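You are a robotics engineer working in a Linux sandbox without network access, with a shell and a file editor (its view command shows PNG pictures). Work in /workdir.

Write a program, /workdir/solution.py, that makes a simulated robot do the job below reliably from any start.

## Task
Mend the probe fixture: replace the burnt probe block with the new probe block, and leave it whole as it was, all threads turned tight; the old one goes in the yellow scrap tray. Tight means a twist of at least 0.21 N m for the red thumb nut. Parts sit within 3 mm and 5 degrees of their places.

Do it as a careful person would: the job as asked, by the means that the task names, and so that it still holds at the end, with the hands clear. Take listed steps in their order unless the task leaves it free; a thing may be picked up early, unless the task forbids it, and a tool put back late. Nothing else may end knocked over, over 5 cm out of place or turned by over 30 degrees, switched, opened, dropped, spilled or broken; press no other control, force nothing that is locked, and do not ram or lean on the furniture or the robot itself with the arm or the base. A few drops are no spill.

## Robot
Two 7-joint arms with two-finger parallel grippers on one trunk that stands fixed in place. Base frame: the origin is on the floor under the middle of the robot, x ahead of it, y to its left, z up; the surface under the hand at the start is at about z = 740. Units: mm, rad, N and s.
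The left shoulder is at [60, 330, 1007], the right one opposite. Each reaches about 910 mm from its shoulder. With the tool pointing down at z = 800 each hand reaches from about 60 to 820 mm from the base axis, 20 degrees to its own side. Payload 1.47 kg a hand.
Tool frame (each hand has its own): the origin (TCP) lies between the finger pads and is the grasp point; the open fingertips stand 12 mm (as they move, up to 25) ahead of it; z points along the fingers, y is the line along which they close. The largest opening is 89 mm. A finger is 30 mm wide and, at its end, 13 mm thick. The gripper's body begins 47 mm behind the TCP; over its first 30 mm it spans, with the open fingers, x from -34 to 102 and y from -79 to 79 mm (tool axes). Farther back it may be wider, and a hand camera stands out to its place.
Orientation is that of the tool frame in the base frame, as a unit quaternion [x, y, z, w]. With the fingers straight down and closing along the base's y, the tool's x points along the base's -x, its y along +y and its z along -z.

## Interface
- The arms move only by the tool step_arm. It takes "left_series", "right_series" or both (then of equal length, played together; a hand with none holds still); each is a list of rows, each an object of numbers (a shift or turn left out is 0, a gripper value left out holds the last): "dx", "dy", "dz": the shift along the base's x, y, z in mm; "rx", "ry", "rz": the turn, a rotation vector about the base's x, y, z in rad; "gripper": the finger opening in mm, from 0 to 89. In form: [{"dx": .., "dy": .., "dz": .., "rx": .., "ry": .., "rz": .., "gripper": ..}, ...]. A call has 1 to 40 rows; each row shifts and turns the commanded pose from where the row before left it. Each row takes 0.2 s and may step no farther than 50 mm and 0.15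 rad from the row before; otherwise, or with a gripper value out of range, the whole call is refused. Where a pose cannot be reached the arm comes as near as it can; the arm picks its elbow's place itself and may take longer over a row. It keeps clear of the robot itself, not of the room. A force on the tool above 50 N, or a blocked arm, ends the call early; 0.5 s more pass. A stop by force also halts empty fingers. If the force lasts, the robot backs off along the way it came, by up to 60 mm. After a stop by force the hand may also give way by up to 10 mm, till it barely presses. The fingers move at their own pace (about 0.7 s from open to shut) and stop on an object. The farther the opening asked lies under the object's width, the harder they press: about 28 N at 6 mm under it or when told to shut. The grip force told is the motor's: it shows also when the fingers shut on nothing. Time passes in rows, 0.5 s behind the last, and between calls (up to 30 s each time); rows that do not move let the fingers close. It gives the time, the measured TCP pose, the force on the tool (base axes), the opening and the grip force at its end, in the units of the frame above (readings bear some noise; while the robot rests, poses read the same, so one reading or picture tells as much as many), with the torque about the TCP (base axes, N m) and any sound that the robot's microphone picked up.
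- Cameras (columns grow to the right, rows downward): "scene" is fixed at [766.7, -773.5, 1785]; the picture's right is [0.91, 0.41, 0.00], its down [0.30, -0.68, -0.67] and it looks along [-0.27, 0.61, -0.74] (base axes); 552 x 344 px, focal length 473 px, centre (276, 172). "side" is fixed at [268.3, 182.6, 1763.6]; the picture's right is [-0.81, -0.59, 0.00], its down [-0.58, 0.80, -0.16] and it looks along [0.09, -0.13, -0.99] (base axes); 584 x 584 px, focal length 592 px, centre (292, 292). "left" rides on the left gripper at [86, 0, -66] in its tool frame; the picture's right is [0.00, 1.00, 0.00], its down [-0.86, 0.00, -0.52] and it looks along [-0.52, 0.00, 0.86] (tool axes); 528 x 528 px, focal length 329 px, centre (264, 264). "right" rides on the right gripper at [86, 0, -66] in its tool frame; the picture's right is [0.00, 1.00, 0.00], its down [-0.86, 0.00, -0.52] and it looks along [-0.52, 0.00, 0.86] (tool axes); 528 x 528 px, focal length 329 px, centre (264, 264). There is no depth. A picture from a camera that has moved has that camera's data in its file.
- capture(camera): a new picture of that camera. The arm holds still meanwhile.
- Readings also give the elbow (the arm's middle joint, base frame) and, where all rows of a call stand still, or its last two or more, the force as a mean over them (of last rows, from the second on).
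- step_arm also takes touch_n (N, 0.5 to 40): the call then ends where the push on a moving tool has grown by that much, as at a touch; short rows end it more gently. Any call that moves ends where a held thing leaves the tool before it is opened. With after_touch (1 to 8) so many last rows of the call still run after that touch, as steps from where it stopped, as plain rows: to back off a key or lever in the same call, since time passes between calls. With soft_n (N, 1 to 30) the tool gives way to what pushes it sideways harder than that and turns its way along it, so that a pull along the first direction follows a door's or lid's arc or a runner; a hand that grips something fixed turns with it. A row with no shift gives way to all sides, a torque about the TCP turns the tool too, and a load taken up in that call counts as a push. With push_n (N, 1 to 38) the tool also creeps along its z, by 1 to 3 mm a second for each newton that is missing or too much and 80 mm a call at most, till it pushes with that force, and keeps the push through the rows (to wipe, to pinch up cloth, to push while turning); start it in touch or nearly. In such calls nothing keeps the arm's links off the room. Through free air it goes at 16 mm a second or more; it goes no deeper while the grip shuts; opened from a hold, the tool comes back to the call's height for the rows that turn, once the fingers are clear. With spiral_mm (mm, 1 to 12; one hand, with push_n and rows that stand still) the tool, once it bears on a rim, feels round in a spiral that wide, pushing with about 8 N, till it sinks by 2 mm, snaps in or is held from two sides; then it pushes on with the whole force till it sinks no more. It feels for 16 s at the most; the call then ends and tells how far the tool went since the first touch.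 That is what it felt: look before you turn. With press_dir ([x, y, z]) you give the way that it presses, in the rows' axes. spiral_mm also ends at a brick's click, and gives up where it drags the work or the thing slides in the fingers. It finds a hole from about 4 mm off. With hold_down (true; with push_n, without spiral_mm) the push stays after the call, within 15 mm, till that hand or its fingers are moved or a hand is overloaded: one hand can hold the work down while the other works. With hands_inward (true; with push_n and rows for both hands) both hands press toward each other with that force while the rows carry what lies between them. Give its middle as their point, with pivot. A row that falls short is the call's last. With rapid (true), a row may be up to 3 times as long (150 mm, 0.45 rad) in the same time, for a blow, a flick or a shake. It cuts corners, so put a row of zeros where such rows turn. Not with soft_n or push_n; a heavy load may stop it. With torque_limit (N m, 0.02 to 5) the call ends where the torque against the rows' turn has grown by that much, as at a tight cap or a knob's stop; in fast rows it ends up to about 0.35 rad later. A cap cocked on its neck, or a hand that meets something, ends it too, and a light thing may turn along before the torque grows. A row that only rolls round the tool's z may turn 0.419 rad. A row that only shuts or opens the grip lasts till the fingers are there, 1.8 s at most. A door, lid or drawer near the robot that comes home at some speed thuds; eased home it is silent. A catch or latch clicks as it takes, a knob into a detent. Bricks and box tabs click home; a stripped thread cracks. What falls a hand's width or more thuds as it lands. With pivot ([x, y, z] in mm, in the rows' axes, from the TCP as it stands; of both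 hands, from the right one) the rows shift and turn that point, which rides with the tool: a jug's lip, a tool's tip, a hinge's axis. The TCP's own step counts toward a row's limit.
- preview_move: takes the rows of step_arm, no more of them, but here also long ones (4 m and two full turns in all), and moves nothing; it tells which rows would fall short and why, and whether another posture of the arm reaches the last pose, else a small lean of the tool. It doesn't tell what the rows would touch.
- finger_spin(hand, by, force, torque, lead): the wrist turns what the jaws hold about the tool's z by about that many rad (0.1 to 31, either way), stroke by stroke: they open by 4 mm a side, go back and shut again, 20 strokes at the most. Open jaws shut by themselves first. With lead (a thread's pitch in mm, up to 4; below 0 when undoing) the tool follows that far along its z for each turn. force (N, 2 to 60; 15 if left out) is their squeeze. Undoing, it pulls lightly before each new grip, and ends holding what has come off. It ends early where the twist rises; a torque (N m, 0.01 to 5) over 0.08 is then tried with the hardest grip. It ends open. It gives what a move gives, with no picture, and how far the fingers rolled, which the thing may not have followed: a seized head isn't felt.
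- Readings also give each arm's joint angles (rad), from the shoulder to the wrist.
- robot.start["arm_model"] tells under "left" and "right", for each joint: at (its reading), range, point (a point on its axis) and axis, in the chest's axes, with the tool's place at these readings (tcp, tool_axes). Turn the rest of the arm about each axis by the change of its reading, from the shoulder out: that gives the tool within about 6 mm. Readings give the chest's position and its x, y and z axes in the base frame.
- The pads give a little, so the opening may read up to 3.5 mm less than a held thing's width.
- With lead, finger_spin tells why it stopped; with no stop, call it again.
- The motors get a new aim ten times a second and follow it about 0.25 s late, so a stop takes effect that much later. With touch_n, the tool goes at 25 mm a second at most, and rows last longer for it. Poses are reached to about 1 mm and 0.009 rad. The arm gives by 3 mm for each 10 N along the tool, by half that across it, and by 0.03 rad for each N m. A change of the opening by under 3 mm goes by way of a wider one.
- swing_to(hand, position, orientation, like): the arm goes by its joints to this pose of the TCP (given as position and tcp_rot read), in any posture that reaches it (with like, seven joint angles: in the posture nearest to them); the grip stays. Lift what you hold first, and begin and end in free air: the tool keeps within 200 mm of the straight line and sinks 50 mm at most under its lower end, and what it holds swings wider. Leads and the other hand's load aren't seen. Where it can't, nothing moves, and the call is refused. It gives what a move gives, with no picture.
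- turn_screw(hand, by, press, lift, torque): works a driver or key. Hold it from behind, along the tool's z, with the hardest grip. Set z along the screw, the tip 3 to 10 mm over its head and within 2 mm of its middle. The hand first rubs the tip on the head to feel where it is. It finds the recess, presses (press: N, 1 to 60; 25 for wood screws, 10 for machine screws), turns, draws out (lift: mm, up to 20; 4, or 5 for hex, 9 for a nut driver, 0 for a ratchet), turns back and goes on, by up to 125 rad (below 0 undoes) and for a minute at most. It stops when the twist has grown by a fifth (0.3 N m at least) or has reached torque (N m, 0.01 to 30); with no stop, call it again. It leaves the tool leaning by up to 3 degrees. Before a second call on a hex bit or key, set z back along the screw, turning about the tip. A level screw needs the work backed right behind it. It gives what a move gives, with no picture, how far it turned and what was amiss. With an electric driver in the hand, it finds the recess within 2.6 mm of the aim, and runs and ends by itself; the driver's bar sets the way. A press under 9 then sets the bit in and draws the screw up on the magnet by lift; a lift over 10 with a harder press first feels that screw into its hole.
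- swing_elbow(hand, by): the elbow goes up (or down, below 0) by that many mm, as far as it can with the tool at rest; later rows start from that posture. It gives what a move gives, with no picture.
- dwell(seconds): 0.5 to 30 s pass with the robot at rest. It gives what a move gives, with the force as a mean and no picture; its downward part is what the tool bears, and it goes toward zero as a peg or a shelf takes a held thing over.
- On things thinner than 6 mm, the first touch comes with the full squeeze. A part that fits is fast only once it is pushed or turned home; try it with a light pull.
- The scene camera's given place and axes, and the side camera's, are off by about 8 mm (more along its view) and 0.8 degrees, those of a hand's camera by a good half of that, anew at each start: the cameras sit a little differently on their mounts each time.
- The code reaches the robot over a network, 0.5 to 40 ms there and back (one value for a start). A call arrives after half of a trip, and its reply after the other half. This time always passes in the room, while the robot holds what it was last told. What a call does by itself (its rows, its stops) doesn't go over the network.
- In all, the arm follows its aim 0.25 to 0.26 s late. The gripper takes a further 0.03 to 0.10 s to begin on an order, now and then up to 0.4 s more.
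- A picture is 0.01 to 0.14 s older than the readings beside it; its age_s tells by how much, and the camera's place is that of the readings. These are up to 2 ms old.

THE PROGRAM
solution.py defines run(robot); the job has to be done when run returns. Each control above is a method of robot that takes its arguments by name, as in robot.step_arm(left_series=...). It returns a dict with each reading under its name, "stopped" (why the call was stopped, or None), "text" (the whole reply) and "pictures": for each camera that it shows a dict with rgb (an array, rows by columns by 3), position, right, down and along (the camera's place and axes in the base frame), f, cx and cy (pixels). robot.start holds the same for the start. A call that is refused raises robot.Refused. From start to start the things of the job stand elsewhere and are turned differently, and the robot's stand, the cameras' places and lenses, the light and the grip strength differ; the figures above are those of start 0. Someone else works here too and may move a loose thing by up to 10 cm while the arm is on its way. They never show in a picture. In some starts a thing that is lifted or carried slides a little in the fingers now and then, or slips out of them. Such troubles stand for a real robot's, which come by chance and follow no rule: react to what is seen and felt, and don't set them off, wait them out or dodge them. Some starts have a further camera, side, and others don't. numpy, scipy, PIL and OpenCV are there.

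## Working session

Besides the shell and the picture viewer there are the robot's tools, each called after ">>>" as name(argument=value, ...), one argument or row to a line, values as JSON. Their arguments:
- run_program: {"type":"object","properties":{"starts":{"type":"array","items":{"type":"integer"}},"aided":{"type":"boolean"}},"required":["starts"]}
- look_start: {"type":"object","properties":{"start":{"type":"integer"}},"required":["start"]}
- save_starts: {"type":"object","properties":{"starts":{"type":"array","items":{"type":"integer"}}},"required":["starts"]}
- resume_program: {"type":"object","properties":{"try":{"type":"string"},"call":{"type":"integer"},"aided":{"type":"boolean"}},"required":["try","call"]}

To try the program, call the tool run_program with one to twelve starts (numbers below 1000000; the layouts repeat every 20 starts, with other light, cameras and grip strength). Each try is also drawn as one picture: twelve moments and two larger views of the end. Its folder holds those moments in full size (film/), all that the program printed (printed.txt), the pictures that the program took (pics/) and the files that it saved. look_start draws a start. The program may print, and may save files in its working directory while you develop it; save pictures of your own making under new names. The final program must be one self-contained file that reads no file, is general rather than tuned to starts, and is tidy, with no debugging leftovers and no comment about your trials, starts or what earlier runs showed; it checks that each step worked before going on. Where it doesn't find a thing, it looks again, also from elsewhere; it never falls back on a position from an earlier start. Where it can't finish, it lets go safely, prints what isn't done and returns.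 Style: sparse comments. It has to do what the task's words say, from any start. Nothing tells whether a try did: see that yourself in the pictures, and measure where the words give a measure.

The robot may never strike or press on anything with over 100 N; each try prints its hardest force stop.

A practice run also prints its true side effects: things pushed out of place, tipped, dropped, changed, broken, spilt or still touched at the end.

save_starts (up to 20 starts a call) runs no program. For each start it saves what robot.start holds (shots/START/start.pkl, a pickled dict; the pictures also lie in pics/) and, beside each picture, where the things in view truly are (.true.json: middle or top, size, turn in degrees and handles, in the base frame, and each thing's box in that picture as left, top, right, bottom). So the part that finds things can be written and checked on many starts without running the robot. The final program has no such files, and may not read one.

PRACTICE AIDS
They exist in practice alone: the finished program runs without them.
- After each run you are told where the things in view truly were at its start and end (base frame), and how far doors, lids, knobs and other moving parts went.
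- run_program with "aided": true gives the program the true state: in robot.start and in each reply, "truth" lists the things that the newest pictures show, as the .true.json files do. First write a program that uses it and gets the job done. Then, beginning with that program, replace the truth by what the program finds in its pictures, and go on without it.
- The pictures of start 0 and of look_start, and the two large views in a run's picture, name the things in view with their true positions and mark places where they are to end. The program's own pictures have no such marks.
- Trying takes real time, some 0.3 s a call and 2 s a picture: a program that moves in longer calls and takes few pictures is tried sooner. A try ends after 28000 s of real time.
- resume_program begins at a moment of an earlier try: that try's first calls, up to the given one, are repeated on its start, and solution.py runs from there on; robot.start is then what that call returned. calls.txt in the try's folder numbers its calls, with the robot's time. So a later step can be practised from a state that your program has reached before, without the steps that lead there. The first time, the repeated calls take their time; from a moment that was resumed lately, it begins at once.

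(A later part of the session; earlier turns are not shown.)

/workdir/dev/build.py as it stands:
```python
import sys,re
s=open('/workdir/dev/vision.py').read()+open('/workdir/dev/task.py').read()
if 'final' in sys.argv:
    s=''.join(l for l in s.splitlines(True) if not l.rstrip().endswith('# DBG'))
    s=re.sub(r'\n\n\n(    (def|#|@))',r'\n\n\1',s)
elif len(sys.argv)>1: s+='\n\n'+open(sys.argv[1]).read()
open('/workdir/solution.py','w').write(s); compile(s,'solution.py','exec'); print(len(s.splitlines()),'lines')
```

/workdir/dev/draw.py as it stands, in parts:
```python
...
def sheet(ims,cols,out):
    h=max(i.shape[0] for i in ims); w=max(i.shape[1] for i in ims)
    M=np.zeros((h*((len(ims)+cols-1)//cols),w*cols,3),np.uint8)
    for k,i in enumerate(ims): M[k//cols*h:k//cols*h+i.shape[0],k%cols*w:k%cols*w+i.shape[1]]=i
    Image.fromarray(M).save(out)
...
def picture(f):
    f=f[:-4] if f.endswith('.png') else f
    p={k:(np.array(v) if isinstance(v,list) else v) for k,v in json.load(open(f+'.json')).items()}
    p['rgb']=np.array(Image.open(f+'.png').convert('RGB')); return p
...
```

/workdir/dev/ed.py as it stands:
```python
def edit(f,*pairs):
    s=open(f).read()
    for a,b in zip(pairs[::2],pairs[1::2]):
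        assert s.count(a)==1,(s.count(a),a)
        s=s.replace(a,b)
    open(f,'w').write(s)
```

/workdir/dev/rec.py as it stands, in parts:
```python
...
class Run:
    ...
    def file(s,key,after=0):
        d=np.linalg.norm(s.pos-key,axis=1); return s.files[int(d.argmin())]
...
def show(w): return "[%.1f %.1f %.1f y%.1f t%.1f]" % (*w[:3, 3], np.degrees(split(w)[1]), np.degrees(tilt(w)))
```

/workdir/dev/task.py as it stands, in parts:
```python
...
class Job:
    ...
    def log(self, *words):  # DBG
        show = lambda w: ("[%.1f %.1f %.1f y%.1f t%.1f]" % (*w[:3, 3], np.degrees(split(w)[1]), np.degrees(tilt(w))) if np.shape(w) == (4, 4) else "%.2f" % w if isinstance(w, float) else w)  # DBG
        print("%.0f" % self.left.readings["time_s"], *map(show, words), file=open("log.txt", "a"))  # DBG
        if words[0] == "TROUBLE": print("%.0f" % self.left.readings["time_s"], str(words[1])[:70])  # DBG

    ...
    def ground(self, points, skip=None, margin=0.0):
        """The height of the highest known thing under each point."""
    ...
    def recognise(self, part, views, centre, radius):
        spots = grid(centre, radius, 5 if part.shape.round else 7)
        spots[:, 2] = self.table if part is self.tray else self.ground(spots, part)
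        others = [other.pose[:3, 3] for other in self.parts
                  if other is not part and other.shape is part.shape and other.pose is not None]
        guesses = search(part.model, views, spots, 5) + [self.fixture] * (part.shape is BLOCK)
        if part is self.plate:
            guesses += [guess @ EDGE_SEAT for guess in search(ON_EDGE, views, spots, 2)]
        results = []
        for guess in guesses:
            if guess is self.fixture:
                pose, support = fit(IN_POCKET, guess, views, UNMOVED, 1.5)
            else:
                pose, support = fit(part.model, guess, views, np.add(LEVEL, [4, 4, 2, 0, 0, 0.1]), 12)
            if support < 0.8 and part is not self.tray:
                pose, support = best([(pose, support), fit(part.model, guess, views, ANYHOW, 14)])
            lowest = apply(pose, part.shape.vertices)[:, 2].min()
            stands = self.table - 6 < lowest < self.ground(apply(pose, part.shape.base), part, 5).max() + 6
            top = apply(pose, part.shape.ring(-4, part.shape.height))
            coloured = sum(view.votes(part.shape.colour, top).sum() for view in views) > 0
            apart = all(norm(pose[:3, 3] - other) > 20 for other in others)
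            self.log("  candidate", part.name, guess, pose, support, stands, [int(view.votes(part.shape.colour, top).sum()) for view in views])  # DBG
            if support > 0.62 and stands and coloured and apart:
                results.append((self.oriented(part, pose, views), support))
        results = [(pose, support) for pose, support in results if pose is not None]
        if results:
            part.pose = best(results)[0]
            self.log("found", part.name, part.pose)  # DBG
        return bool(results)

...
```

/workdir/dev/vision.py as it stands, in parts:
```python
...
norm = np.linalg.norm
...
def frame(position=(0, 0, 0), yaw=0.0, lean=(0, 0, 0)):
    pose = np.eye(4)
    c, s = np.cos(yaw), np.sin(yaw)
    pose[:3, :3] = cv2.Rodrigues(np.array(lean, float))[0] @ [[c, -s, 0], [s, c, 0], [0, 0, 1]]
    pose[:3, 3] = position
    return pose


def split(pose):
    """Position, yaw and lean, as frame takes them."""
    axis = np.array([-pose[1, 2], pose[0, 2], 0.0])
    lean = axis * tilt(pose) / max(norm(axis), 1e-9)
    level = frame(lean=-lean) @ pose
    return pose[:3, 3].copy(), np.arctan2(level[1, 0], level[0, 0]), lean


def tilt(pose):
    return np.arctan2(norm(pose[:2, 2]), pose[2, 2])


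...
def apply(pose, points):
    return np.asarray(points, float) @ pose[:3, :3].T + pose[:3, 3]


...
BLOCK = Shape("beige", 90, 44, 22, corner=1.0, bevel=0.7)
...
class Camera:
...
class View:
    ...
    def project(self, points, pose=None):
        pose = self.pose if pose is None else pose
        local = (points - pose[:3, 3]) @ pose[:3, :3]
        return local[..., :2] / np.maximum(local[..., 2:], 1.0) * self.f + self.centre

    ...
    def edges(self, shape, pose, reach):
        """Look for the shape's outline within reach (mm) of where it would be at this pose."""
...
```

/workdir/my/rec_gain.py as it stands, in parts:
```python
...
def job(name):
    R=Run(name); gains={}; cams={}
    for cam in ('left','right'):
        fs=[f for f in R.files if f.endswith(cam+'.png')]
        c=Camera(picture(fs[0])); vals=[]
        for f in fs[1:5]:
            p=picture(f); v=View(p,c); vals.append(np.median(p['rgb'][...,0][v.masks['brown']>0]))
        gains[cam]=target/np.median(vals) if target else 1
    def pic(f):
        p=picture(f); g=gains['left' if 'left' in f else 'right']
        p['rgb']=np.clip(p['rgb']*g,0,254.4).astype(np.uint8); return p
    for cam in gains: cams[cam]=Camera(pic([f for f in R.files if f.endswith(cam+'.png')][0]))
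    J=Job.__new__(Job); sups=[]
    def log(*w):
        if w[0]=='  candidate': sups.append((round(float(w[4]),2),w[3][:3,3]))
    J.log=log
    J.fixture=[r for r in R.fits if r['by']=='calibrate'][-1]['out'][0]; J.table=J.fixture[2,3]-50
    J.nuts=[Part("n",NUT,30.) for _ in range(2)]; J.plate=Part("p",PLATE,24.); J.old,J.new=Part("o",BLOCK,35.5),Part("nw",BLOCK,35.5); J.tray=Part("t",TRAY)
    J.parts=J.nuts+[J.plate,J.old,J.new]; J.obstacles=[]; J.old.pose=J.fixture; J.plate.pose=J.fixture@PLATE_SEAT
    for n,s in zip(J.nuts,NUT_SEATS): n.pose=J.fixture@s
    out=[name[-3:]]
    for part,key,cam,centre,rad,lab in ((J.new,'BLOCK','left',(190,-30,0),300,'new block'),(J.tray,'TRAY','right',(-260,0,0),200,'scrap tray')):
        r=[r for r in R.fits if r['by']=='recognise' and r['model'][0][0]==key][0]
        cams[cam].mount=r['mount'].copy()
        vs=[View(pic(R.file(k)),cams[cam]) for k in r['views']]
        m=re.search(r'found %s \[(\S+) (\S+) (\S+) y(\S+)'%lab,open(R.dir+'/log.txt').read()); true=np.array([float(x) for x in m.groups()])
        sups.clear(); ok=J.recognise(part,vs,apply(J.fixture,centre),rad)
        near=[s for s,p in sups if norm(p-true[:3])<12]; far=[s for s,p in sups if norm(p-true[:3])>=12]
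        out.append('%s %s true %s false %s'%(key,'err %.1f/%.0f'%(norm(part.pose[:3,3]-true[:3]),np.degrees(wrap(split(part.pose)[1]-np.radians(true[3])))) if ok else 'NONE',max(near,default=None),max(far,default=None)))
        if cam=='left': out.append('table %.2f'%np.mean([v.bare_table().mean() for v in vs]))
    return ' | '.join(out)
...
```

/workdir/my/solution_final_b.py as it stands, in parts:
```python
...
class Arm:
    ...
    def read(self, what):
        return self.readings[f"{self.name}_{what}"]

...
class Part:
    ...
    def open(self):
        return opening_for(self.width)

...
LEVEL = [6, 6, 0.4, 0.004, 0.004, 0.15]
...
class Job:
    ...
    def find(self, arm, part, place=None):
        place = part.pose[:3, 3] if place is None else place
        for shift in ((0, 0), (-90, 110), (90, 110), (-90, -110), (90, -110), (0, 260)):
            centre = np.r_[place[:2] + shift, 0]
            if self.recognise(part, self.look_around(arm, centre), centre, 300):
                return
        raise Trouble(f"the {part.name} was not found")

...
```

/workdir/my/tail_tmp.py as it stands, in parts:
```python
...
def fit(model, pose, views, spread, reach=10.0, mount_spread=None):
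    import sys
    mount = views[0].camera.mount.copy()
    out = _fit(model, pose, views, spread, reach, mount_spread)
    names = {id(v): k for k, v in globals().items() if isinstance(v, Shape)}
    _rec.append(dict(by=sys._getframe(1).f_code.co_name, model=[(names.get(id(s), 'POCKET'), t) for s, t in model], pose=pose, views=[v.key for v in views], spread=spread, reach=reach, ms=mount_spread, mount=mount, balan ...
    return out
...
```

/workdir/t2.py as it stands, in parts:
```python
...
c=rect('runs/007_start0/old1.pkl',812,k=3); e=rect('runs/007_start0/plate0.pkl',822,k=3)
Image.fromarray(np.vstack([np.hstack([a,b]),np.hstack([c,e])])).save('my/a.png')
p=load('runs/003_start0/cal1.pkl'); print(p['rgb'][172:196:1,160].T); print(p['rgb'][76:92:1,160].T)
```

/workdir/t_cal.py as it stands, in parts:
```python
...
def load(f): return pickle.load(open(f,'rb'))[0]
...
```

>>> run_program(
  starts=[182,186,154,157,188],
  aided=true,
)

```text
start 182: the program ran to its end; ended at 423 s after 280 calls; force stops 0; side effects: none; picture: runs/041_start182/film.png
truly, at the start (base frame, mm): new probe block middle [475.0, 231.0, 758.0], turned 127.0 degrees; guard plate middle [547.0, 20.0, 817.0], turned -90.0 degrees; red thumb nut middle [547.0, 92.0, 832.0], turned -90.0 degrees; red thumb nut middle [547.0, -52.0, 832.0], turned -90.0 degrees; burnt probe block middle [547.0, 20.0, 808.0], turned -90.0 degrees; scrap tray top [547.0, -260.0, 744.0], turned -90.0 degrees; yellow scrap tray middle [547.0, -260.0, 754.0], turned -90.0 degrees
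truly, at the end (base frame, mm): new probe block middle [539.0, 31.0, 808.0], turned 95.0 degrees; guard plate middle [645.0, 340.0, 745.0], turned -90.0 degrees; red thumb nut middle [601.0, 92.0, 799.0], turned -75.0 degrees; red thumb nut middle [600.0, -51.0, 799.0], turned -67.0 degrees; burnt probe block middle [547.0, -261.0, 762.0], turned -90.0 degrees; scrap tray top [547.0, -260.0, 744.0], turned -90.0 degrees; blue power relay middle [597.0, -460.0, 755.0], turned -78.0 degrees; yellow scrap tray middle [547.0, -260.0, 754.0], turned -90.0 degrees
gain 2.23
gain 1.81
387 the left hand fell short of its place
392 the left hand fell short of its place
396 the left hand fell short of its place
400 stopped in row 1 (left hand): the arm was blocked; the commanded pose 
402 the left hand fell short of its place
405 the left hand fell short of its place
409 the left hand fell short of its place
413 stopped in row 1 (left hand): the arm was blocked; the commanded pose 
Could not fit the new block: stopped in row 1 (left hand): the arm was blocked; the commanded pose is now the measured one.
Not done: fit the new block; refit the guard plate; screw the first nut tight; screw the second nut tight.

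start 186: the program ran to its end; ended at 822 s after 500 calls; force stops 0; side effects: none; picture: runs/041_start186/film.png
truly, at the start (base frame, mm): new probe block middle [596.0, -6.0, 758.0], turned 141.0 degrees; guard plate middle [447.0, 20.0, 817.0], turned -90.0 degrees; red thumb nut middle [447.0, 92.0, 832.0], turned -90.0 degrees; red thumb nut middle [447.0, -52.0, 832.0], turned -90.0 degrees; burnt probe block middle [447.0, 20.0, 808.0], turned -90.0 degrees; scrap tray top [447.0, -260.0, 744.0], turned -90.0 degrees; yellow scrap tray middle [447.0, -260.0, 754.0], turned -90.0 degrees
truly, at the end (base frame, mm): new probe block middle [447.0, 20.0, 808.0], turned -90.0 degrees; guard plate middle [447.0, 21.0, 817.0], turned -90.0 degrees; red thumb nut middle [447.0, 92.0, 832.0], turned -111.0 degrees; red thumb nut middle [447.0, -52.0, 832.0], turned -126.0 degrees; burnt probe block middle [447.0, -260.0, 762.0], turned -90.0 degrees; scrap tray top [447.0, -260.0, 744.0], turned -90.0 degrees; blue power relay middle [497.0, -460.0, 755.0], turned -78.0 degrees; yellow scrap tray middle [447.0, -260.0, 754.0], turned -90.0 degrees
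gain 2.12
gain 2.07
362 stopped in row 8 (left hand): the held thing left the tool; the comman
400 the new block slipped
433 stopped in row 7 (left hand): the held thing left the tool; the comman
The new block is fitted, both nuts are tight and the burnt block is in the scrap tray.

start 154: the program ran to its end; ended at 123 s after 85 calls; force stops 0; side effects: none; picture: runs/041_start154/film.png
truly, at the start (base frame, mm): new probe block middle [722.0, 331.0, 758.0], turned -87.0 degrees; guard plate middle [497.0, 20.0, 817.0], turned -90.0 degrees; red thumb nut middle [497.0, 92.0, 832.0], turned -90.0 degrees; red thumb nut middle [497.0, -52.0, 832.0], turned -90.0 degrees; burnt probe block middle [497.0, 20.0, 808.0], turned -90.0 degrees; scrap tray top [497.0, -260.0, 744.0], turned -90.0 degrees; yellow scrap tray middle [497.0, -260.0, 754.0], turned -90.0 degrees; blue power relay middle [547.0, -460.0, 755.0], turned -78.0 degrees; leaflet middle [793.0, -60.0, 873.0], turned -103.0 degrees
truly, at the end (base frame, mm): new probe block middle [722.0, 331.0, 758.0], turned -87.0 degrees; guard plate middle [497.0, 20.0, 817.0], turned -90.0 degrees; red thumb nut middle [497.0, 92.0, 832.0], turned -90.0 degrees; red thumb nut middle [497.0, -52.0, 832.0], turned -90.0 degrees; burnt probe block middle [497.0, 20.0, 808.0], turned -90.0 degrees; scrap tray top [497.0, -260.0, 744.0], turned -90.0 degrees; blue power relay middle [547.0, -460.0, 755.0], turned -78.0 degrees; yellow scrap tray middle [497.0, -260.0, 754.0], turned -90.0 degrees
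gain 1.95
gain 1.79
Could not find the new block: the new block was not found.
Not done: find the new block; take off the first nut; take off the second nut; take off the guard plate; put the burnt block in the scrap tray; fit the new block; refit the guard plate; screw the first nut tight; screw the second nut tight.

start 157: the program ran to its end; ended at 799 s after 455 calls; force stops 0; side effects: none; picture: runs/041_start157/film.png
truly, at the start (base frame, mm): new probe block middle [298.0, 199.0, 758.0], turned 148.0 degrees; guard plate middle [397.0, -30.0, 817.0], turned -90.0 degrees; red thumb nut middle [397.0, 42.0, 832.0], turned -90.0 degrees; red thumb nut middle [397.0, -102.0, 832.0], turned -90.0 degrees; burnt probe block middle [397.0, -30.0, 808.0], turned -90.0 degrees; scrap tray top [397.0, -310.0, 744.0], turned -90.0 degrees; yellow scrap tray middle [397.0, -310.0, 754.0], turned -90.0 degrees; leaflet middle [648.0, -142.0, 873.0], turned -72.0 degrees; blue power relay middle [447.0, -510.0, 755.0], turned -78.0 degrees
truly, at the end (base frame, mm): new probe block middle [397.0, -30.0, 808.0], turned -90.0 degrees; guard plate middle [397.0, -29.0, 817.0], turned -91.0 degrees; red thumb nut middle [397.0, 42.0, 832.0], turned -98.0 degrees; red thumb nut middle [397.0, -102.0, 832.0], turned -83.0 degrees; burnt probe block middle [397.0, -310.0, 762.0], turned -90.0 degrees; scrap tray top [397.0, -310.0, 744.0], turned -90.0 degrees; blue power relay middle [447.0, -510.0, 755.0], turned -78.0 degrees; yellow scrap tray middle [397.0, -310.0, 754.0], turned -90.0 degrees
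gain 1.73
gain 1.52
The new block is fitted, both nuts are tight and the burnt block is in the scrap tray.

start 188: the program ran to its end; ended at 124 s after 85 calls; force stops 0; side effects: none; picture: runs/041_start188/film.png
truly, at the start (base frame, mm): new probe block middle [390.0, 253.0, 758.0], turned 20.0 degrees; guard plate middle [447.0, 20.0, 817.0], turned -90.0 degrees; red thumb nut middle [447.0, 92.0, 832.0], turned -90.0 degrees; red thumb nut middle [447.0, -52.0, 832.0], turned -90.0 degrees; burnt probe block middle [447.0, 20.0, 808.0], turned -90.0 degrees; scrap tray top [447.0, -260.0, 744.0], turned -90.0 degrees; yellow scrap tray middle [447.0, -260.0, 754.0], turned -90.0 degrees; leaflet middle [736.0, -21.0, 873.0], turned -96.0 degrees; blue power relay middle [497.0, -460.0, 755.0], turned -78.0 degrees
truly, at the end (base frame, mm): new probe block middle [390.0, 253.0, 758.0], turned 20.0 degrees; guard plate middle [447.0, 20.0, 817.0], turned -90.0 degrees; red thumb nut middle [447.0, 92.0, 832.0], turned -90.0 degrees; red thumb nut middle [447.0, -52.0, 832.0], turned -90.0 degrees; burnt probe block middle [447.0, 20.0, 808.0], turned -90.0 degrees; scrap tray top [447.0, -260.0, 744.0], turned -90.0 degrees; blue power relay middle [497.0, -460.0, 755.0], turned -78.0 degrees; yellow scrap tray middle [447.0, -260.0, 754.0], turned -90.0 degrees
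gain 1.89
gain 1.70
Could not find the new block: the new block was not found.
Not done: find the new block; take off the first nut; take off the second nut; take off the guard plate; put the burnt block in the scrap tray; fit the new block; refit the guard plate; screw the first nut tight; screw the second nut tight.
```

```bash
cd /workdir && grep "found new\|candidate new" runs/041_start182/log.txt | cut -c1-170 | head -20; sed -n '/fit the new/,$p' runs/041_start182/log.txt | cut -c1-200; python3 - <<'E'
import pickle,numpy as np
c=pickle.load(open('runs/041_start182/calls.pkl','rb'))
for i,(a,ctl,args,r,t) in enumerate(c):
    if 370<r.get('time_s',0)<403 and a=='left': print(i,ctl,{k:v for k,v in args.items() if k not in('hand','like','orientation','position')},round(r['time_s']),r['left_position'],np.round(r['left_joint angles'],2),r['left_ft_force'],(r['stopped'] or '')[:50])
E
```

```text
49   candidate new block [480.0 232.2 740.2 y130.0 t0.0] [474.6 230.0 745.6 y127.3 t5.9] 0.60 True [7, 0, 7]
49   candidate new block [865.0 176.2 740.2 y80.0 t0.0] [860.4 177.0 746.9 y66.0 t9.2] 0.36 True [-8, 0, -5]
49   candidate new block [494.0 211.2 740.2 y130.0 t0.0] [489.4 210.8 745.6 y127.6 t1.7] 0.32 True [2, 1, 0]
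49   candidate new block [473.0 197.2 740.2 y50.0 t0.0] [472.0 199.1 749.1 y36.6 t11.4] 0.34 True [-3, 2, 3]
49   candidate new block [872.0 204.2 740.2 y60.0 t0.0] [873.1 203.8 744.8 y63.4 t17.0] 0.54 True [-1, 0, -11]
49   candidate new block [547.4 20.2 790.2 y90.1 t0.0] [559.2 37.7 799.5 y90.7 t15.5] 0.32 True [-2, -12, -8]
64   candidate new block [523.0 62.2 822.3 y40.0 t0.0] [517.5 71.0 826.4 y19.4 t18.1] 0.26 True [3, 1, 1]
64   candidate new block [474.0 230.2 740.2 y120.0 t0.0] [472.8 232.3 744.9 y128.2 t7.0] 0.66 True [7, 7, 7]
64   candidate new block [530.0 104.2 822.3 y0.0 t0.0] [531.2 90.8 795.9 y0.3 t39.6] 0.26 True [8, -10, 5]
64   candidate new block [565.0 62.2 822.3 y110.0 t0.0] [563.7 59.7 824.7 y100.4 t0.0] 0.29 True [6, 3, 0]
64   candidate new block [495.0 34.2 790.3 y90.0 t0.0] [493.0 30.9 804.6 y89.5 t13.3] 0.60 True [18, -4, 0]
64   candidate new block [547.4 20.2 790.2 y90.1 t0.0] [543.5 27.0 787.9 y83.8 t3.9] 0.33 True [-4, 4, 2]
64 found new block [472.8 232.3 744.9 y-51.8 t7.0]
362 == fit the new block elbows 1307.50 1276.20
362   grasp new block [0.0 0.0 35.5 y180.0 t0.0] 0.79 -0.67
367   track new block [474.0 231.1 744.3 y-51.7 t7.2] 0.60
372   track new block [473.6 231.3 744.1 y-51.1 t7.1] 0.53
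374   holds new block [0.9 0.0 -35.5 y-180.0 t0.3] 44.60 22.70
387 TROUBLE the left hand fell short of its place
390   in hand [0.9 0.0 -35.5 y-180.0 t0.3] 0.00 50.30 27.70
390   slid? [4.4 -0.0 -21.6 y180.0 t29.1] 0.20
390   slid? [-4.7 -0.5 -29.9 y-179.9 t41.4] 0.16
390   slid? [6.6 -0.1 -41.7 y-179.9 t1.7] 0.09
392 TROUBLE the left hand fell short of its place
395   in hand [0.8 0.3 -35.5 y179.9 t0.3] 0.08 51.50 27.40
395   slid? [11.2 -0.3 -26.1 y-179.9 t36.4] 0.20
395   slid? [4.2 -0.3 -28.7 y-179.9 t40.2] 0.15
395   slid? [11.1 -0.3 -26.1 y-179.9 t36.0] 0.18
396 TROUBLE the left hand fell short of its place
400 TROUBLE stopped in row 1 (left hand): the arm was blocked; the commanded pose is now the measured one
402 TROUBLE the left hand fell short of its place
405 TROUBLE the left hand fell short of its place
408   in hand [1.0 -0.0 -35.5 y-180.0 t0.3] 0.01 50.60 27.70
408   slid? [2.9 -0.1 -22.3 y-180.0 t41.4] 0.17
408   slid? [-7.1 -0.4 -28.0 y180.0 t41.5] 0.17
408   slid? [9.1 -0.2 -24.3 y-180.0 t32.2] 0.18
409 TROUBLE the left hand fell short of its place
413 TROUBLE stopped in row 1 (left hand): the arm was blocked; the commanded pose is now the measured one
235 step_arm {'left_series': 8, 'touch_n': 6} 371 [477.5, 227.4, 778.9] [ 0.18  0.27  0.08  2.29 -0.13  0.7  -0.54] [-0.2, -0.2, 0.0] 
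236 dwell {'seconds': 0.5} 372 [477.5, 227.4, 779.1] [ 0.18  0.27  0.08  2.29 -0.13  0.7  -0.54] [-0.3, -0.3, 0.5] 
238 step_arm {'left_series': 2} 374 [477.5, 227.4, 779.2] [ 0.18  0.27  0.08  2.28 -0.12  0.71 -0.55] [-0.2, -0.4, 0.8] 
239 step_arm {'left_series': 9, 'touch_n': 15} 376 [477.2, 228.7, 820.3] [ 0.18  0.18  0.09  2.27 -0.1   0.82 -0.57] [1.2, -0.1, -0.7] 
240 step_arm {'left_series': 12} 379 [486.5, 209.8, 815.9] [ 0.3   0.18 -0.02  2.29 -0.03  0.72  0.81] [-0.9, -1.0, -2.0] 
241 step_arm {'left_series': 12} 382 [493.5, 171.8, 834.4] [ 0.45  0.18 -0.09  2.24  0.01  0.74  1.93] [0.0, 12.7, 0.1] 
242 step_arm {'left_series': 12} 385 [494.1, 32.6, 844.6] [ 0.6   0.33 -0.    1.98  0.    0.83  2.17] [0.2, 0.9, 2.9] 
243 step_arm {'left_series': 6} 387 [537.9, 15.1, 843.4] [ 0.58  0.49 -0.    1.74  0.02  0.93  2.15] [-12.6, -5.9, 4.5] 
244 dwell {'seconds': 0.5} 388 [537.8, 14.9, 843.2] [ 0.58  0.48 -0.01  1.76  0.01  0.92  2.16] [-13.6, -6.2, 5.2] 
245 step_arm {'left_series': 2} 389 [537.7, 15.2, 843.8] [ 0.58  0.48 -0.    1.76  0.02  0.92  2.15] [-12.1, -6.2, -0.7] 
246 step_arm {'left_series': 1} 389 [540.6, 14.1, 843.7] [ 0.58  0.48 -0.    1.76  0.02  0.89  2.15] [-21.1, -13.5, 6.8] 
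247 dwell {'seconds': 0.5} 390 [540.7, 14.0, 843.6] [ 0.58  0.48 -0.    1.76  0.02  0.89  2.15] [-20.6, -12.8, 7.0] 
249 step_arm {'left_series': 1} 392 [541.8, 13.0, 841.9] [ 0.58  0.49 -0.01  1.76  0.01  0.89  2.15] [-20.7, -13.7, 10.9] 
250 dwell {'seconds': 0.5} 392 [542.5, 12.3, 841.1] [ 0.59  0.49 -0.01  1.76  0.01  0.88  2.15] [-19.5, -14.5, 10.3] 
251 step_arm {'left_series': 2} 393 [542.2, 12.7, 841.9] [ 0.58  0.48 -0.    1.76  0.02  0.88  2.14] [-18.1, -13.9, 4.9] 
252 step_arm {'left_series': 1} 394 [543.7, 12.3, 842.0] [0.57 0.49 0.   1.75 0.02 0.89 2.13] [-22.7, -21.9, 8.8] 
253 dwell {'seconds': 0.5} 395 [544.2, 12.2, 842.1] [0.57 0.49 0.   1.75 0.02 0.89 2.13] [-22.9, -22.8, 9.1] 
255 step_arm {'left_series': 1} 396 [544.4, 11.7, 841.1] [ 0.58  0.5  -0.    1.74  0.02  0.89  2.13] [-21.5, -22.5, 12.7] 
256 dwell {'seconds': 0.5} 397 [544.5, 11.5, 840.9] [ 0.58  0.5  -0.    1.74  0.02  0.89  2.13] [-22.5, -23.3, 12.1] 
257 step_arm {'left_series': 2} 398 [544.4, 11.7, 841.4] [0.57 0.5  0.   1.75 0.02 0.89 2.13] [-21.6, -24.7, 8.8] 
258 step_arm {'left_series': 1} 400 [542.7, 10.8, 841.5] [ 0.58  0.49 -0.    1.75  0.03  0.89  2.12] [-1.8, -1.4, 0.5] stopped in row 1 (left hand): the arm was blocked;
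259 dwell {'seconds': 0.5} 400 [542.7, 10.6, 841.1] [ 0.58  0.49 -0.    1.75  0.03  0.89  2.12] [-1.2, -2.5, 0.1] 
260 step_arm {'left_series': 2} 401 [542.5, 11.4, 842.9] [0.58 0.49 0.   1.75 0.03 0.9  2.12] [-3.4, -1.1, -1.7] 
261 step_arm {'left_series': 1} 402 [542.7, 11.6, 843.6] [ 0.58  0.49 -0.    1.75  0.03  0.9   2.13] [-7.4, -11.1, 1.5] 
```

View /workdir/runs/041_start182/film.png

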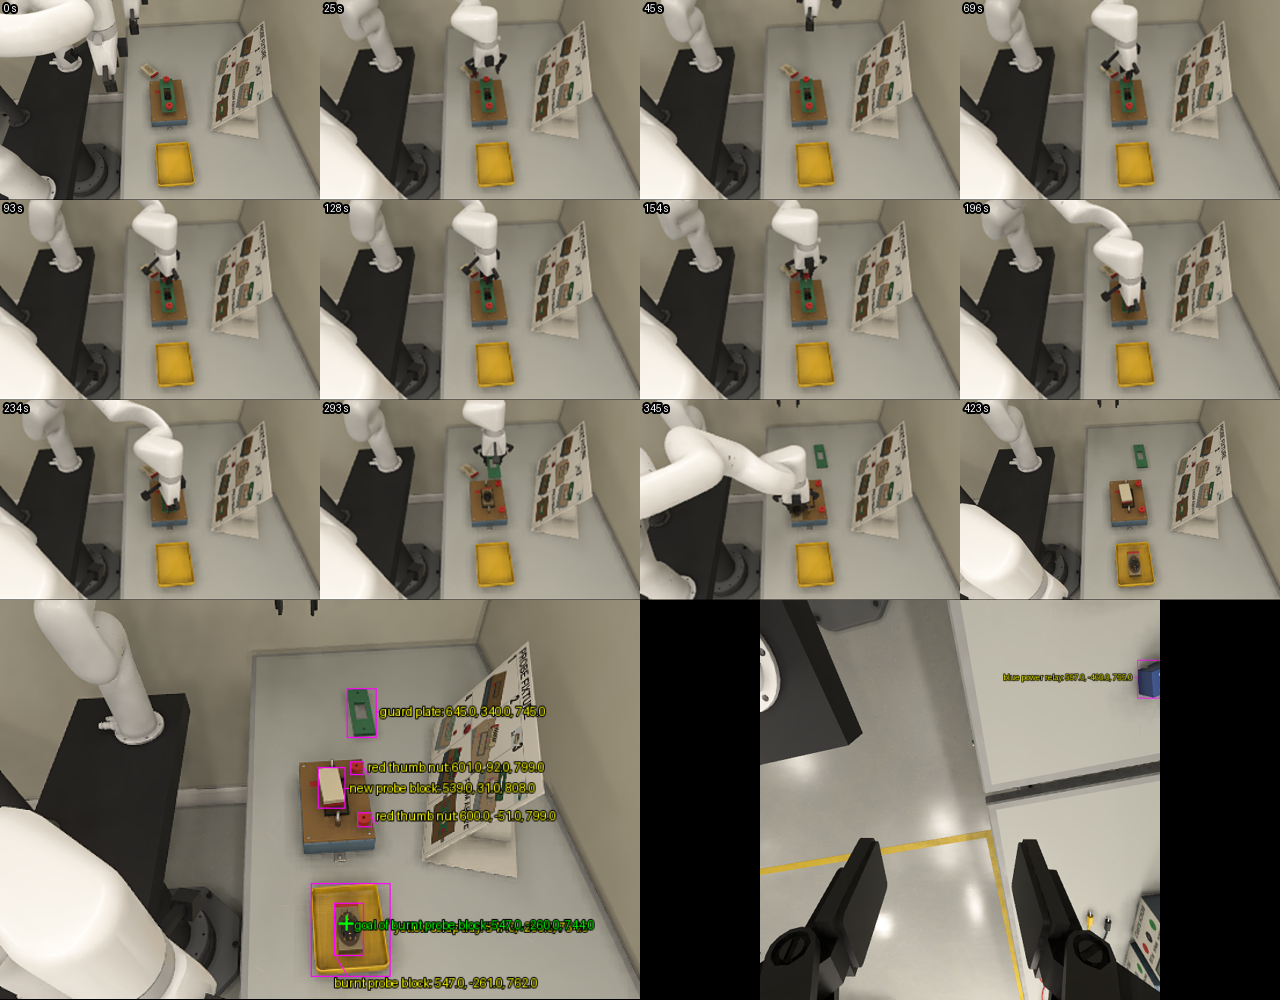

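```bash
cd /workdir && cat > my/show_g2.py <<'E'
import sys,glob,re; sys.path.insert(0,'dev')
from rec import *
T={'182':(475,231,127,2.23),'154':(722,331,-87,1.95),'188':(390,253,20,1.89),'186':(596,-6,141,2.12)}
ims=[]
for s,(x,y,a,g) in T.items():
    R=Run('041_start'+s)
    rs=[r for r in R.fits if r['by']=='recognise']
    r=rs[0]; pose=frame((x,y,740),np.radians(a+180))
    def pic(f):
        p=picture(f); p['rgb']=np.clip(p['rgb']*g,0,254.4).astype(np.uint8); return p
    cam=Camera(pic([f for f in R.files if 'left' in f][0])); cam.mount=r['mount'].copy()
    vs=[View(pic(R.file(k)),cam) for k in r['views']]
    out,sup=fit([(BLOCK,frame())],pose,vs,np.add(LEVEL,[4,4,2,0,0,.1]),12); print(s,show(out),round(sup,2),cam.balance,[show(q['pose'])+'%.2f'%q['out'][1] for q in rs[:12] if norm(q['pose'][:2,3]-[x,y])<25])
    row=[]
    for v in vs:
        c=v.project(apply(pose,BLOCK.vertices)); m=c.mean(0); h=max(np.ptp(c,axis=0).max()*.75,40)
        M=np.array([[110/h,0,110-m[0]*110/h],[0,110/h,110-m[1]*110/h]])
        a_=cv2.warpAffine((v.rgb*255).astype(np.uint8),M,(220,220)); b=cv2.warpAffine((v.masks['beige']*255).astype(np.uint8),M,(220,220)); b=np.dstack([b]*3).copy()
        for q in v.edges(BLOCK,pose,3)[1]: cv2.circle(b,tuple((M@np.r_[q,1]).astype(int)),1,(255,0,255),-1)
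        ims+=[a_,b]
sheet(ims,6,'my/a.png')
E
python3 my/show_g2.py
```

```text
182 [473.9 231.2 744.4 y-52.4 t0.1] 0.49 [0.96666664 0.96666664 1.074074  ] ['[480.0 232.2 740.2 y130.0 t0.0]0.51', '[480.0 232.2 740.2 y130.0 t0.0]0.60']
154 [723.3 333.3 737.5 y93.6 t0.0] 0.59 [0.97207683 0.97207683 1.0609524 ] ['[716.8 338.0 740.2 y80.0 t0.0]0.61', '[716.8 338.0 740.2 y80.0 t0.0]0.57']
188 [392.7 254.6 744.3 y-160.3 t0.0] 0.29 [0.9444445 0.9770115 1.0897436] []
186 [595.6 -7.2 739.4 y-39.0 t0.0] 0.68 [0.9413919 0.996124  1.0708333] ['[590.5 -6.7 740.3 y130.0 t0.0]0.67', '[590.5 -6.7 740.3 y130.0 t0.0]0.73']
```

View /workdir/my/a.png

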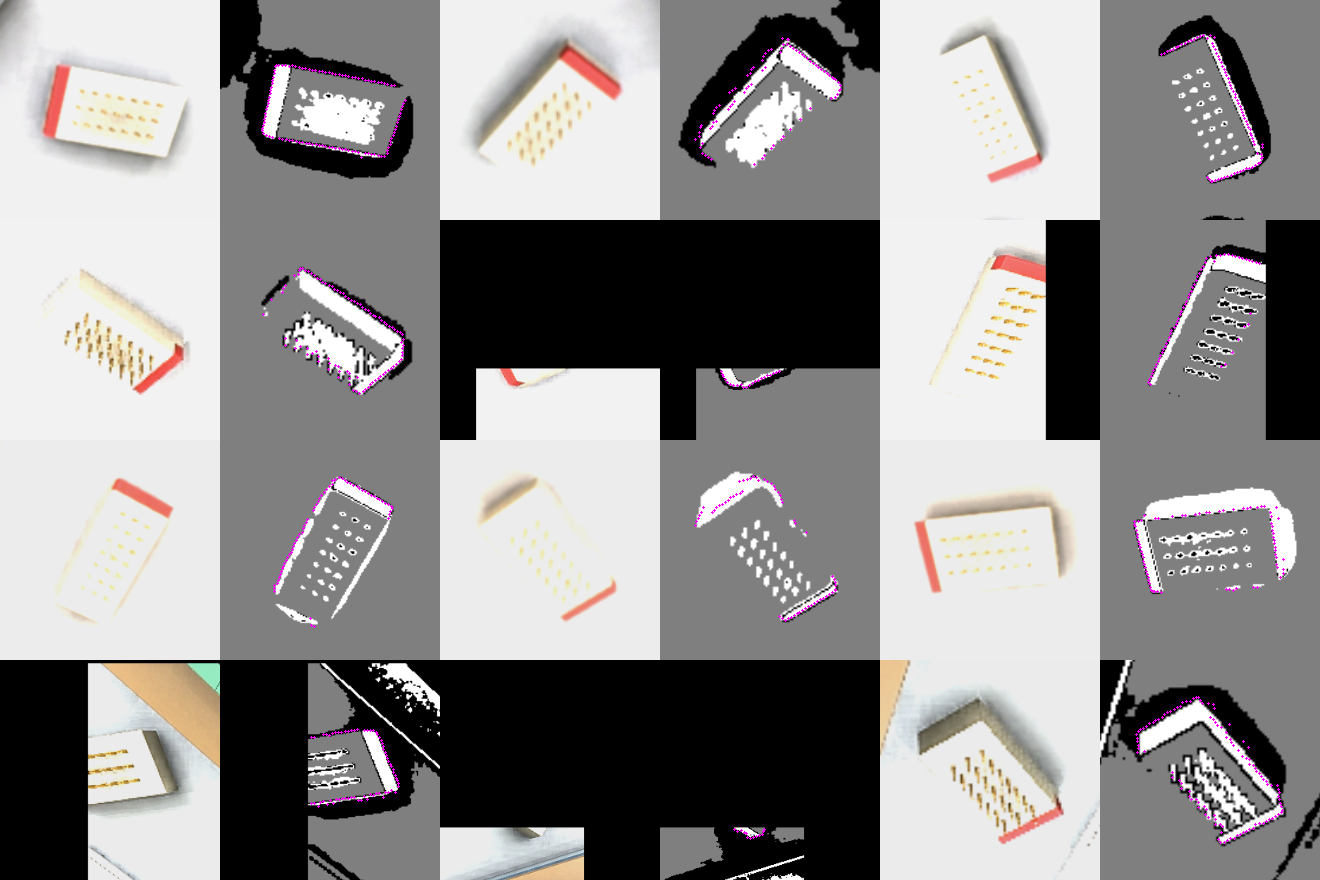

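```bash
cd /workdir && python3 - <<'E'
import glob,re,numpy as np
n=0; zs=[]
for f in sorted(glob.glob('runs/0[23]*/log.txt')):
    if '039_' in f: continue
    for m in re.finditer(r'found (\w+ \w+) \[(\S+) (\S+) (\S+) y(\S+) t([\d.]+)\]',open(f).read()):
        z,t=float(m.group(4)),float(m.group(6)); n+=1
        if z<752 and m.group(1)!='scrap tray':
            zs.append(z)
            if t>1.5 or abs(z-740)>2.5: print(f[5:18],m.group(0))
print(n,len(zs),np.percentile(zs,[1,10,50,90,99]))
low=[]
for f in sorted(glob.glob('runs/03[347]*/log.txt')):
    t=open(f).read()
    for m in re.finditer(r'in hand \[.*?\] (\S+).*\n((?:.*slid\?.*\n)*)',t):
        s=max([float(m.group(1))]+[float(x) for x in re.findall(r'\] (\S+)',m.group(2))]); low.append(s)
print(len(low),sorted(low)[:8])
E
```

```text
021_start43/l found guard plate [388.2 228.8 743.6 y90.1 t0.1]
022_start33/l found guard plate [468.0 225.5 743.3 y89.1 t0.1]
026_start101/ found burnt block [545.8 -262.2 744.0 y90.6 t2.5]
028_start119/ found new block [462.9 370.4 740.7 y87.0 t3.9]
029_start135/ found new block [396.3 157.7 739.8 y-171.1 t7.5]
029_start137/ found guard plate [499.5 289.8 741.3 y90.3 t5.3]
032_start121/ found guard plate [572.4 340.5 740.5 y-90.3 t2.5]
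032_start127/ found guard plate [284.4 -24.7 740.9 y86.4 t3.9]
032_start128/ found new block [386.8 254.5 739.6 y-160.1 t11.3]
033_start141/ found new block [607.8 235.1 740.9 y58.4 t4.7]
033_start150/ found new block [349.9 198.3 738.1 y86.0 t5.1]
035_start166/ found thumb nut [549.3 91.0 735.8 y173.8 t0.0]
035_start166/ found thumb nut [498.3 -101.3 749.5 y179.5 t17.3]
035_start166/ found thumb nut [550.3 92.0 734.6 y170.0 t0.0]
035_start166/ found thumb nut [549.5 91.2 735.6 y175.1 t0.0]
578 226 [736.325 738.8   740.    741.1   743.525]
360 [0.7, 0.74, 0.75, 0.75, 0.76, 0.77, 0.77, 0.78]
```

```bash
cd /workdir && python3 - <<'E'
import sys; sys.path.insert(0,'dev')
from ed import edit
edit('dev/task.py',
"""            lowest = apply(pose, part.shape.vertices)[:, 2].min()
            stands = self.table - 6 < lowest < self.ground(apply(pose, part.shape.base), part, 5).max() + 6
""","""            under = self.ground(apply(pose, part.shape.base), part, 5).max()
            if under == self.table and tilt(pose) < 1:
                pose, support = fit(part.model, frame((*pose[:2, 3], self.table), split(pose)[1]), views, LEVEL, 6)
            stands = self.table - 6 < apply(pose, part.shape.vertices)[:, 2].min() < under + 6
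""")
s=open('my/rec_gain.py').read()
s=s.replace("""        r=[r for r in R.fits if r['by']=='recognise' and r['model'][0][0]==key][0]
""","""        rr=[r for r in R.fits if r['by']=='recognise' and r['model'][0][0]==key]
        if not rr: continue
        r=rr[0]
""").replace("""true=np.array([float(x) for x in m.groups()])""","""true=np.array([float(x) for x in m.groups()]) if m else {'154':np.array([722,331,740,93.]),'188':np.array([390,253,740,-160.])}[name[-3:]]""")
s=s.replace("fs=[f for f in R.files if f.endswith(cam+'.png')]\n","fs=[f for f in R.files if f.endswith(cam+'.png')]\n        if len(fs)<5: gains[cam]=1; continue\n")
s=s.replace("out.append('%s %s true","out.append((show(part.pose) if ok else '')+'%s %s true")
open('my/rec_gain.py','w').write(s)
E
export OMP_NUM_THREADS=1; for g in 0 180 215; do python3 my/rec_gain.py $g 041 | cut -d'|' -f1,2,4; done
```

```text
154 | [721.6 332.0 740.2 y93.3 t0.1]BLOCK err 1.1/0 true 0.89 false 0.53 
157 | [296.3 198.2 740.3 y-32.0 t0.0]BLOCK err 0.8/0 true 0.89 false 0.62 | [395.8 -308.9 740.7 y89.9 t0.3]TRAY err 0.1/-0 true 0.9 false 0.66
182 | [474.3 231.1 740.6 y-52.5 t0.0]BLOCK err 4.7/-1 true 0.81 false 0.48 | [546.1 -260.1 739.4 y89.9 t0.2]TRAY err 1.7/-0 true 0.86 false 0.61
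186 | [595.1 -7.2 740.2 y-39.3 t0.1]BLOCK err 2.1/-0 true 0.89 false 0.41 | [446.6 -260.1 740.2 y89.9 t0.2]TRAY err 0.7/-0 true 0.95 false 0.53
188 | [390.0 253.5 740.0 y-160.3 t0.1]BLOCK err 0.5/-0 true 0.8 false 0.45 
154 | [721.6 332.1 740.1 y93.3 t0.1]BLOCK err 1.2/0 true 0.87 false 0.6 
157 | [296.2 198.2 740.3 y-32.0 t0.0]BLOCK err 0.8/0 true 0.91 false 0.61 | [395.8 -308.9 740.6 y90.0 t0.4]TRAY err 0.1/-0 true 0.93 false 0.66
182 | [474.1 231.1 740.7 y-52.4 t0.0]BLOCK err 4.5/-1 true 0.81 false 0.47 | [546.0 -260.2 739.2 y89.9 t0.2]TRAY err 1.5/-0 true 0.93 false 0.64
186 | [595.3 -6.9 740.2 y-39.1 t0.1]BLOCK err 2.3/0 true 0.76 false 0.32 | [446.4 -260.2 740.2 y89.8 t0.2]TRAY err 0.6/-0 true 0.88 false 0.53
188 | [390.1 253.6 740.3 y-160.3 t0.1]BLOCK err 0.7/-0 true 0.84 false 0.45 
154 | [721.4 332.1 740.1 y92.8 t0.0]BLOCK err 1.3/-0 true 0.72 false 0.42 
157 | [296.1 198.3 740.5 y-32.0 t0.0]BLOCK err 0.7/0 true 0.79 false 0.53 | [395.9 -308.9 740.5 y90.1 t0.4]TRAY err 0.1/0 true 0.91 false 0.66
182 | [474.0 231.3 740.7 y-52.4 t0.1]BLOCK err 4.4/-1 true 0.62 false 0.37 | [545.8 -260.2 739.0 y90.1 t0.2]TRAY err 1.3/0 true 0.95 false 0.57
186 | BLOCK NONE true 0.54 false 0.32 | [446.3 -260.3 739.9 y89.8 t0.2]TRAY err 0.3/-0 true 0.85 false 0.61
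188 | [390.2 253.9 740.3 y-160.3 t0.1]BLOCK err 1.0/-0 true 0.87 false 0.3 
```

```bash
cd /workdir && cp dev/task.py my/task_042.py && cp dev/vision.py my/vision_042.py && python3 dev/build.py dev/tail.py
```

```text
1141 lines
```

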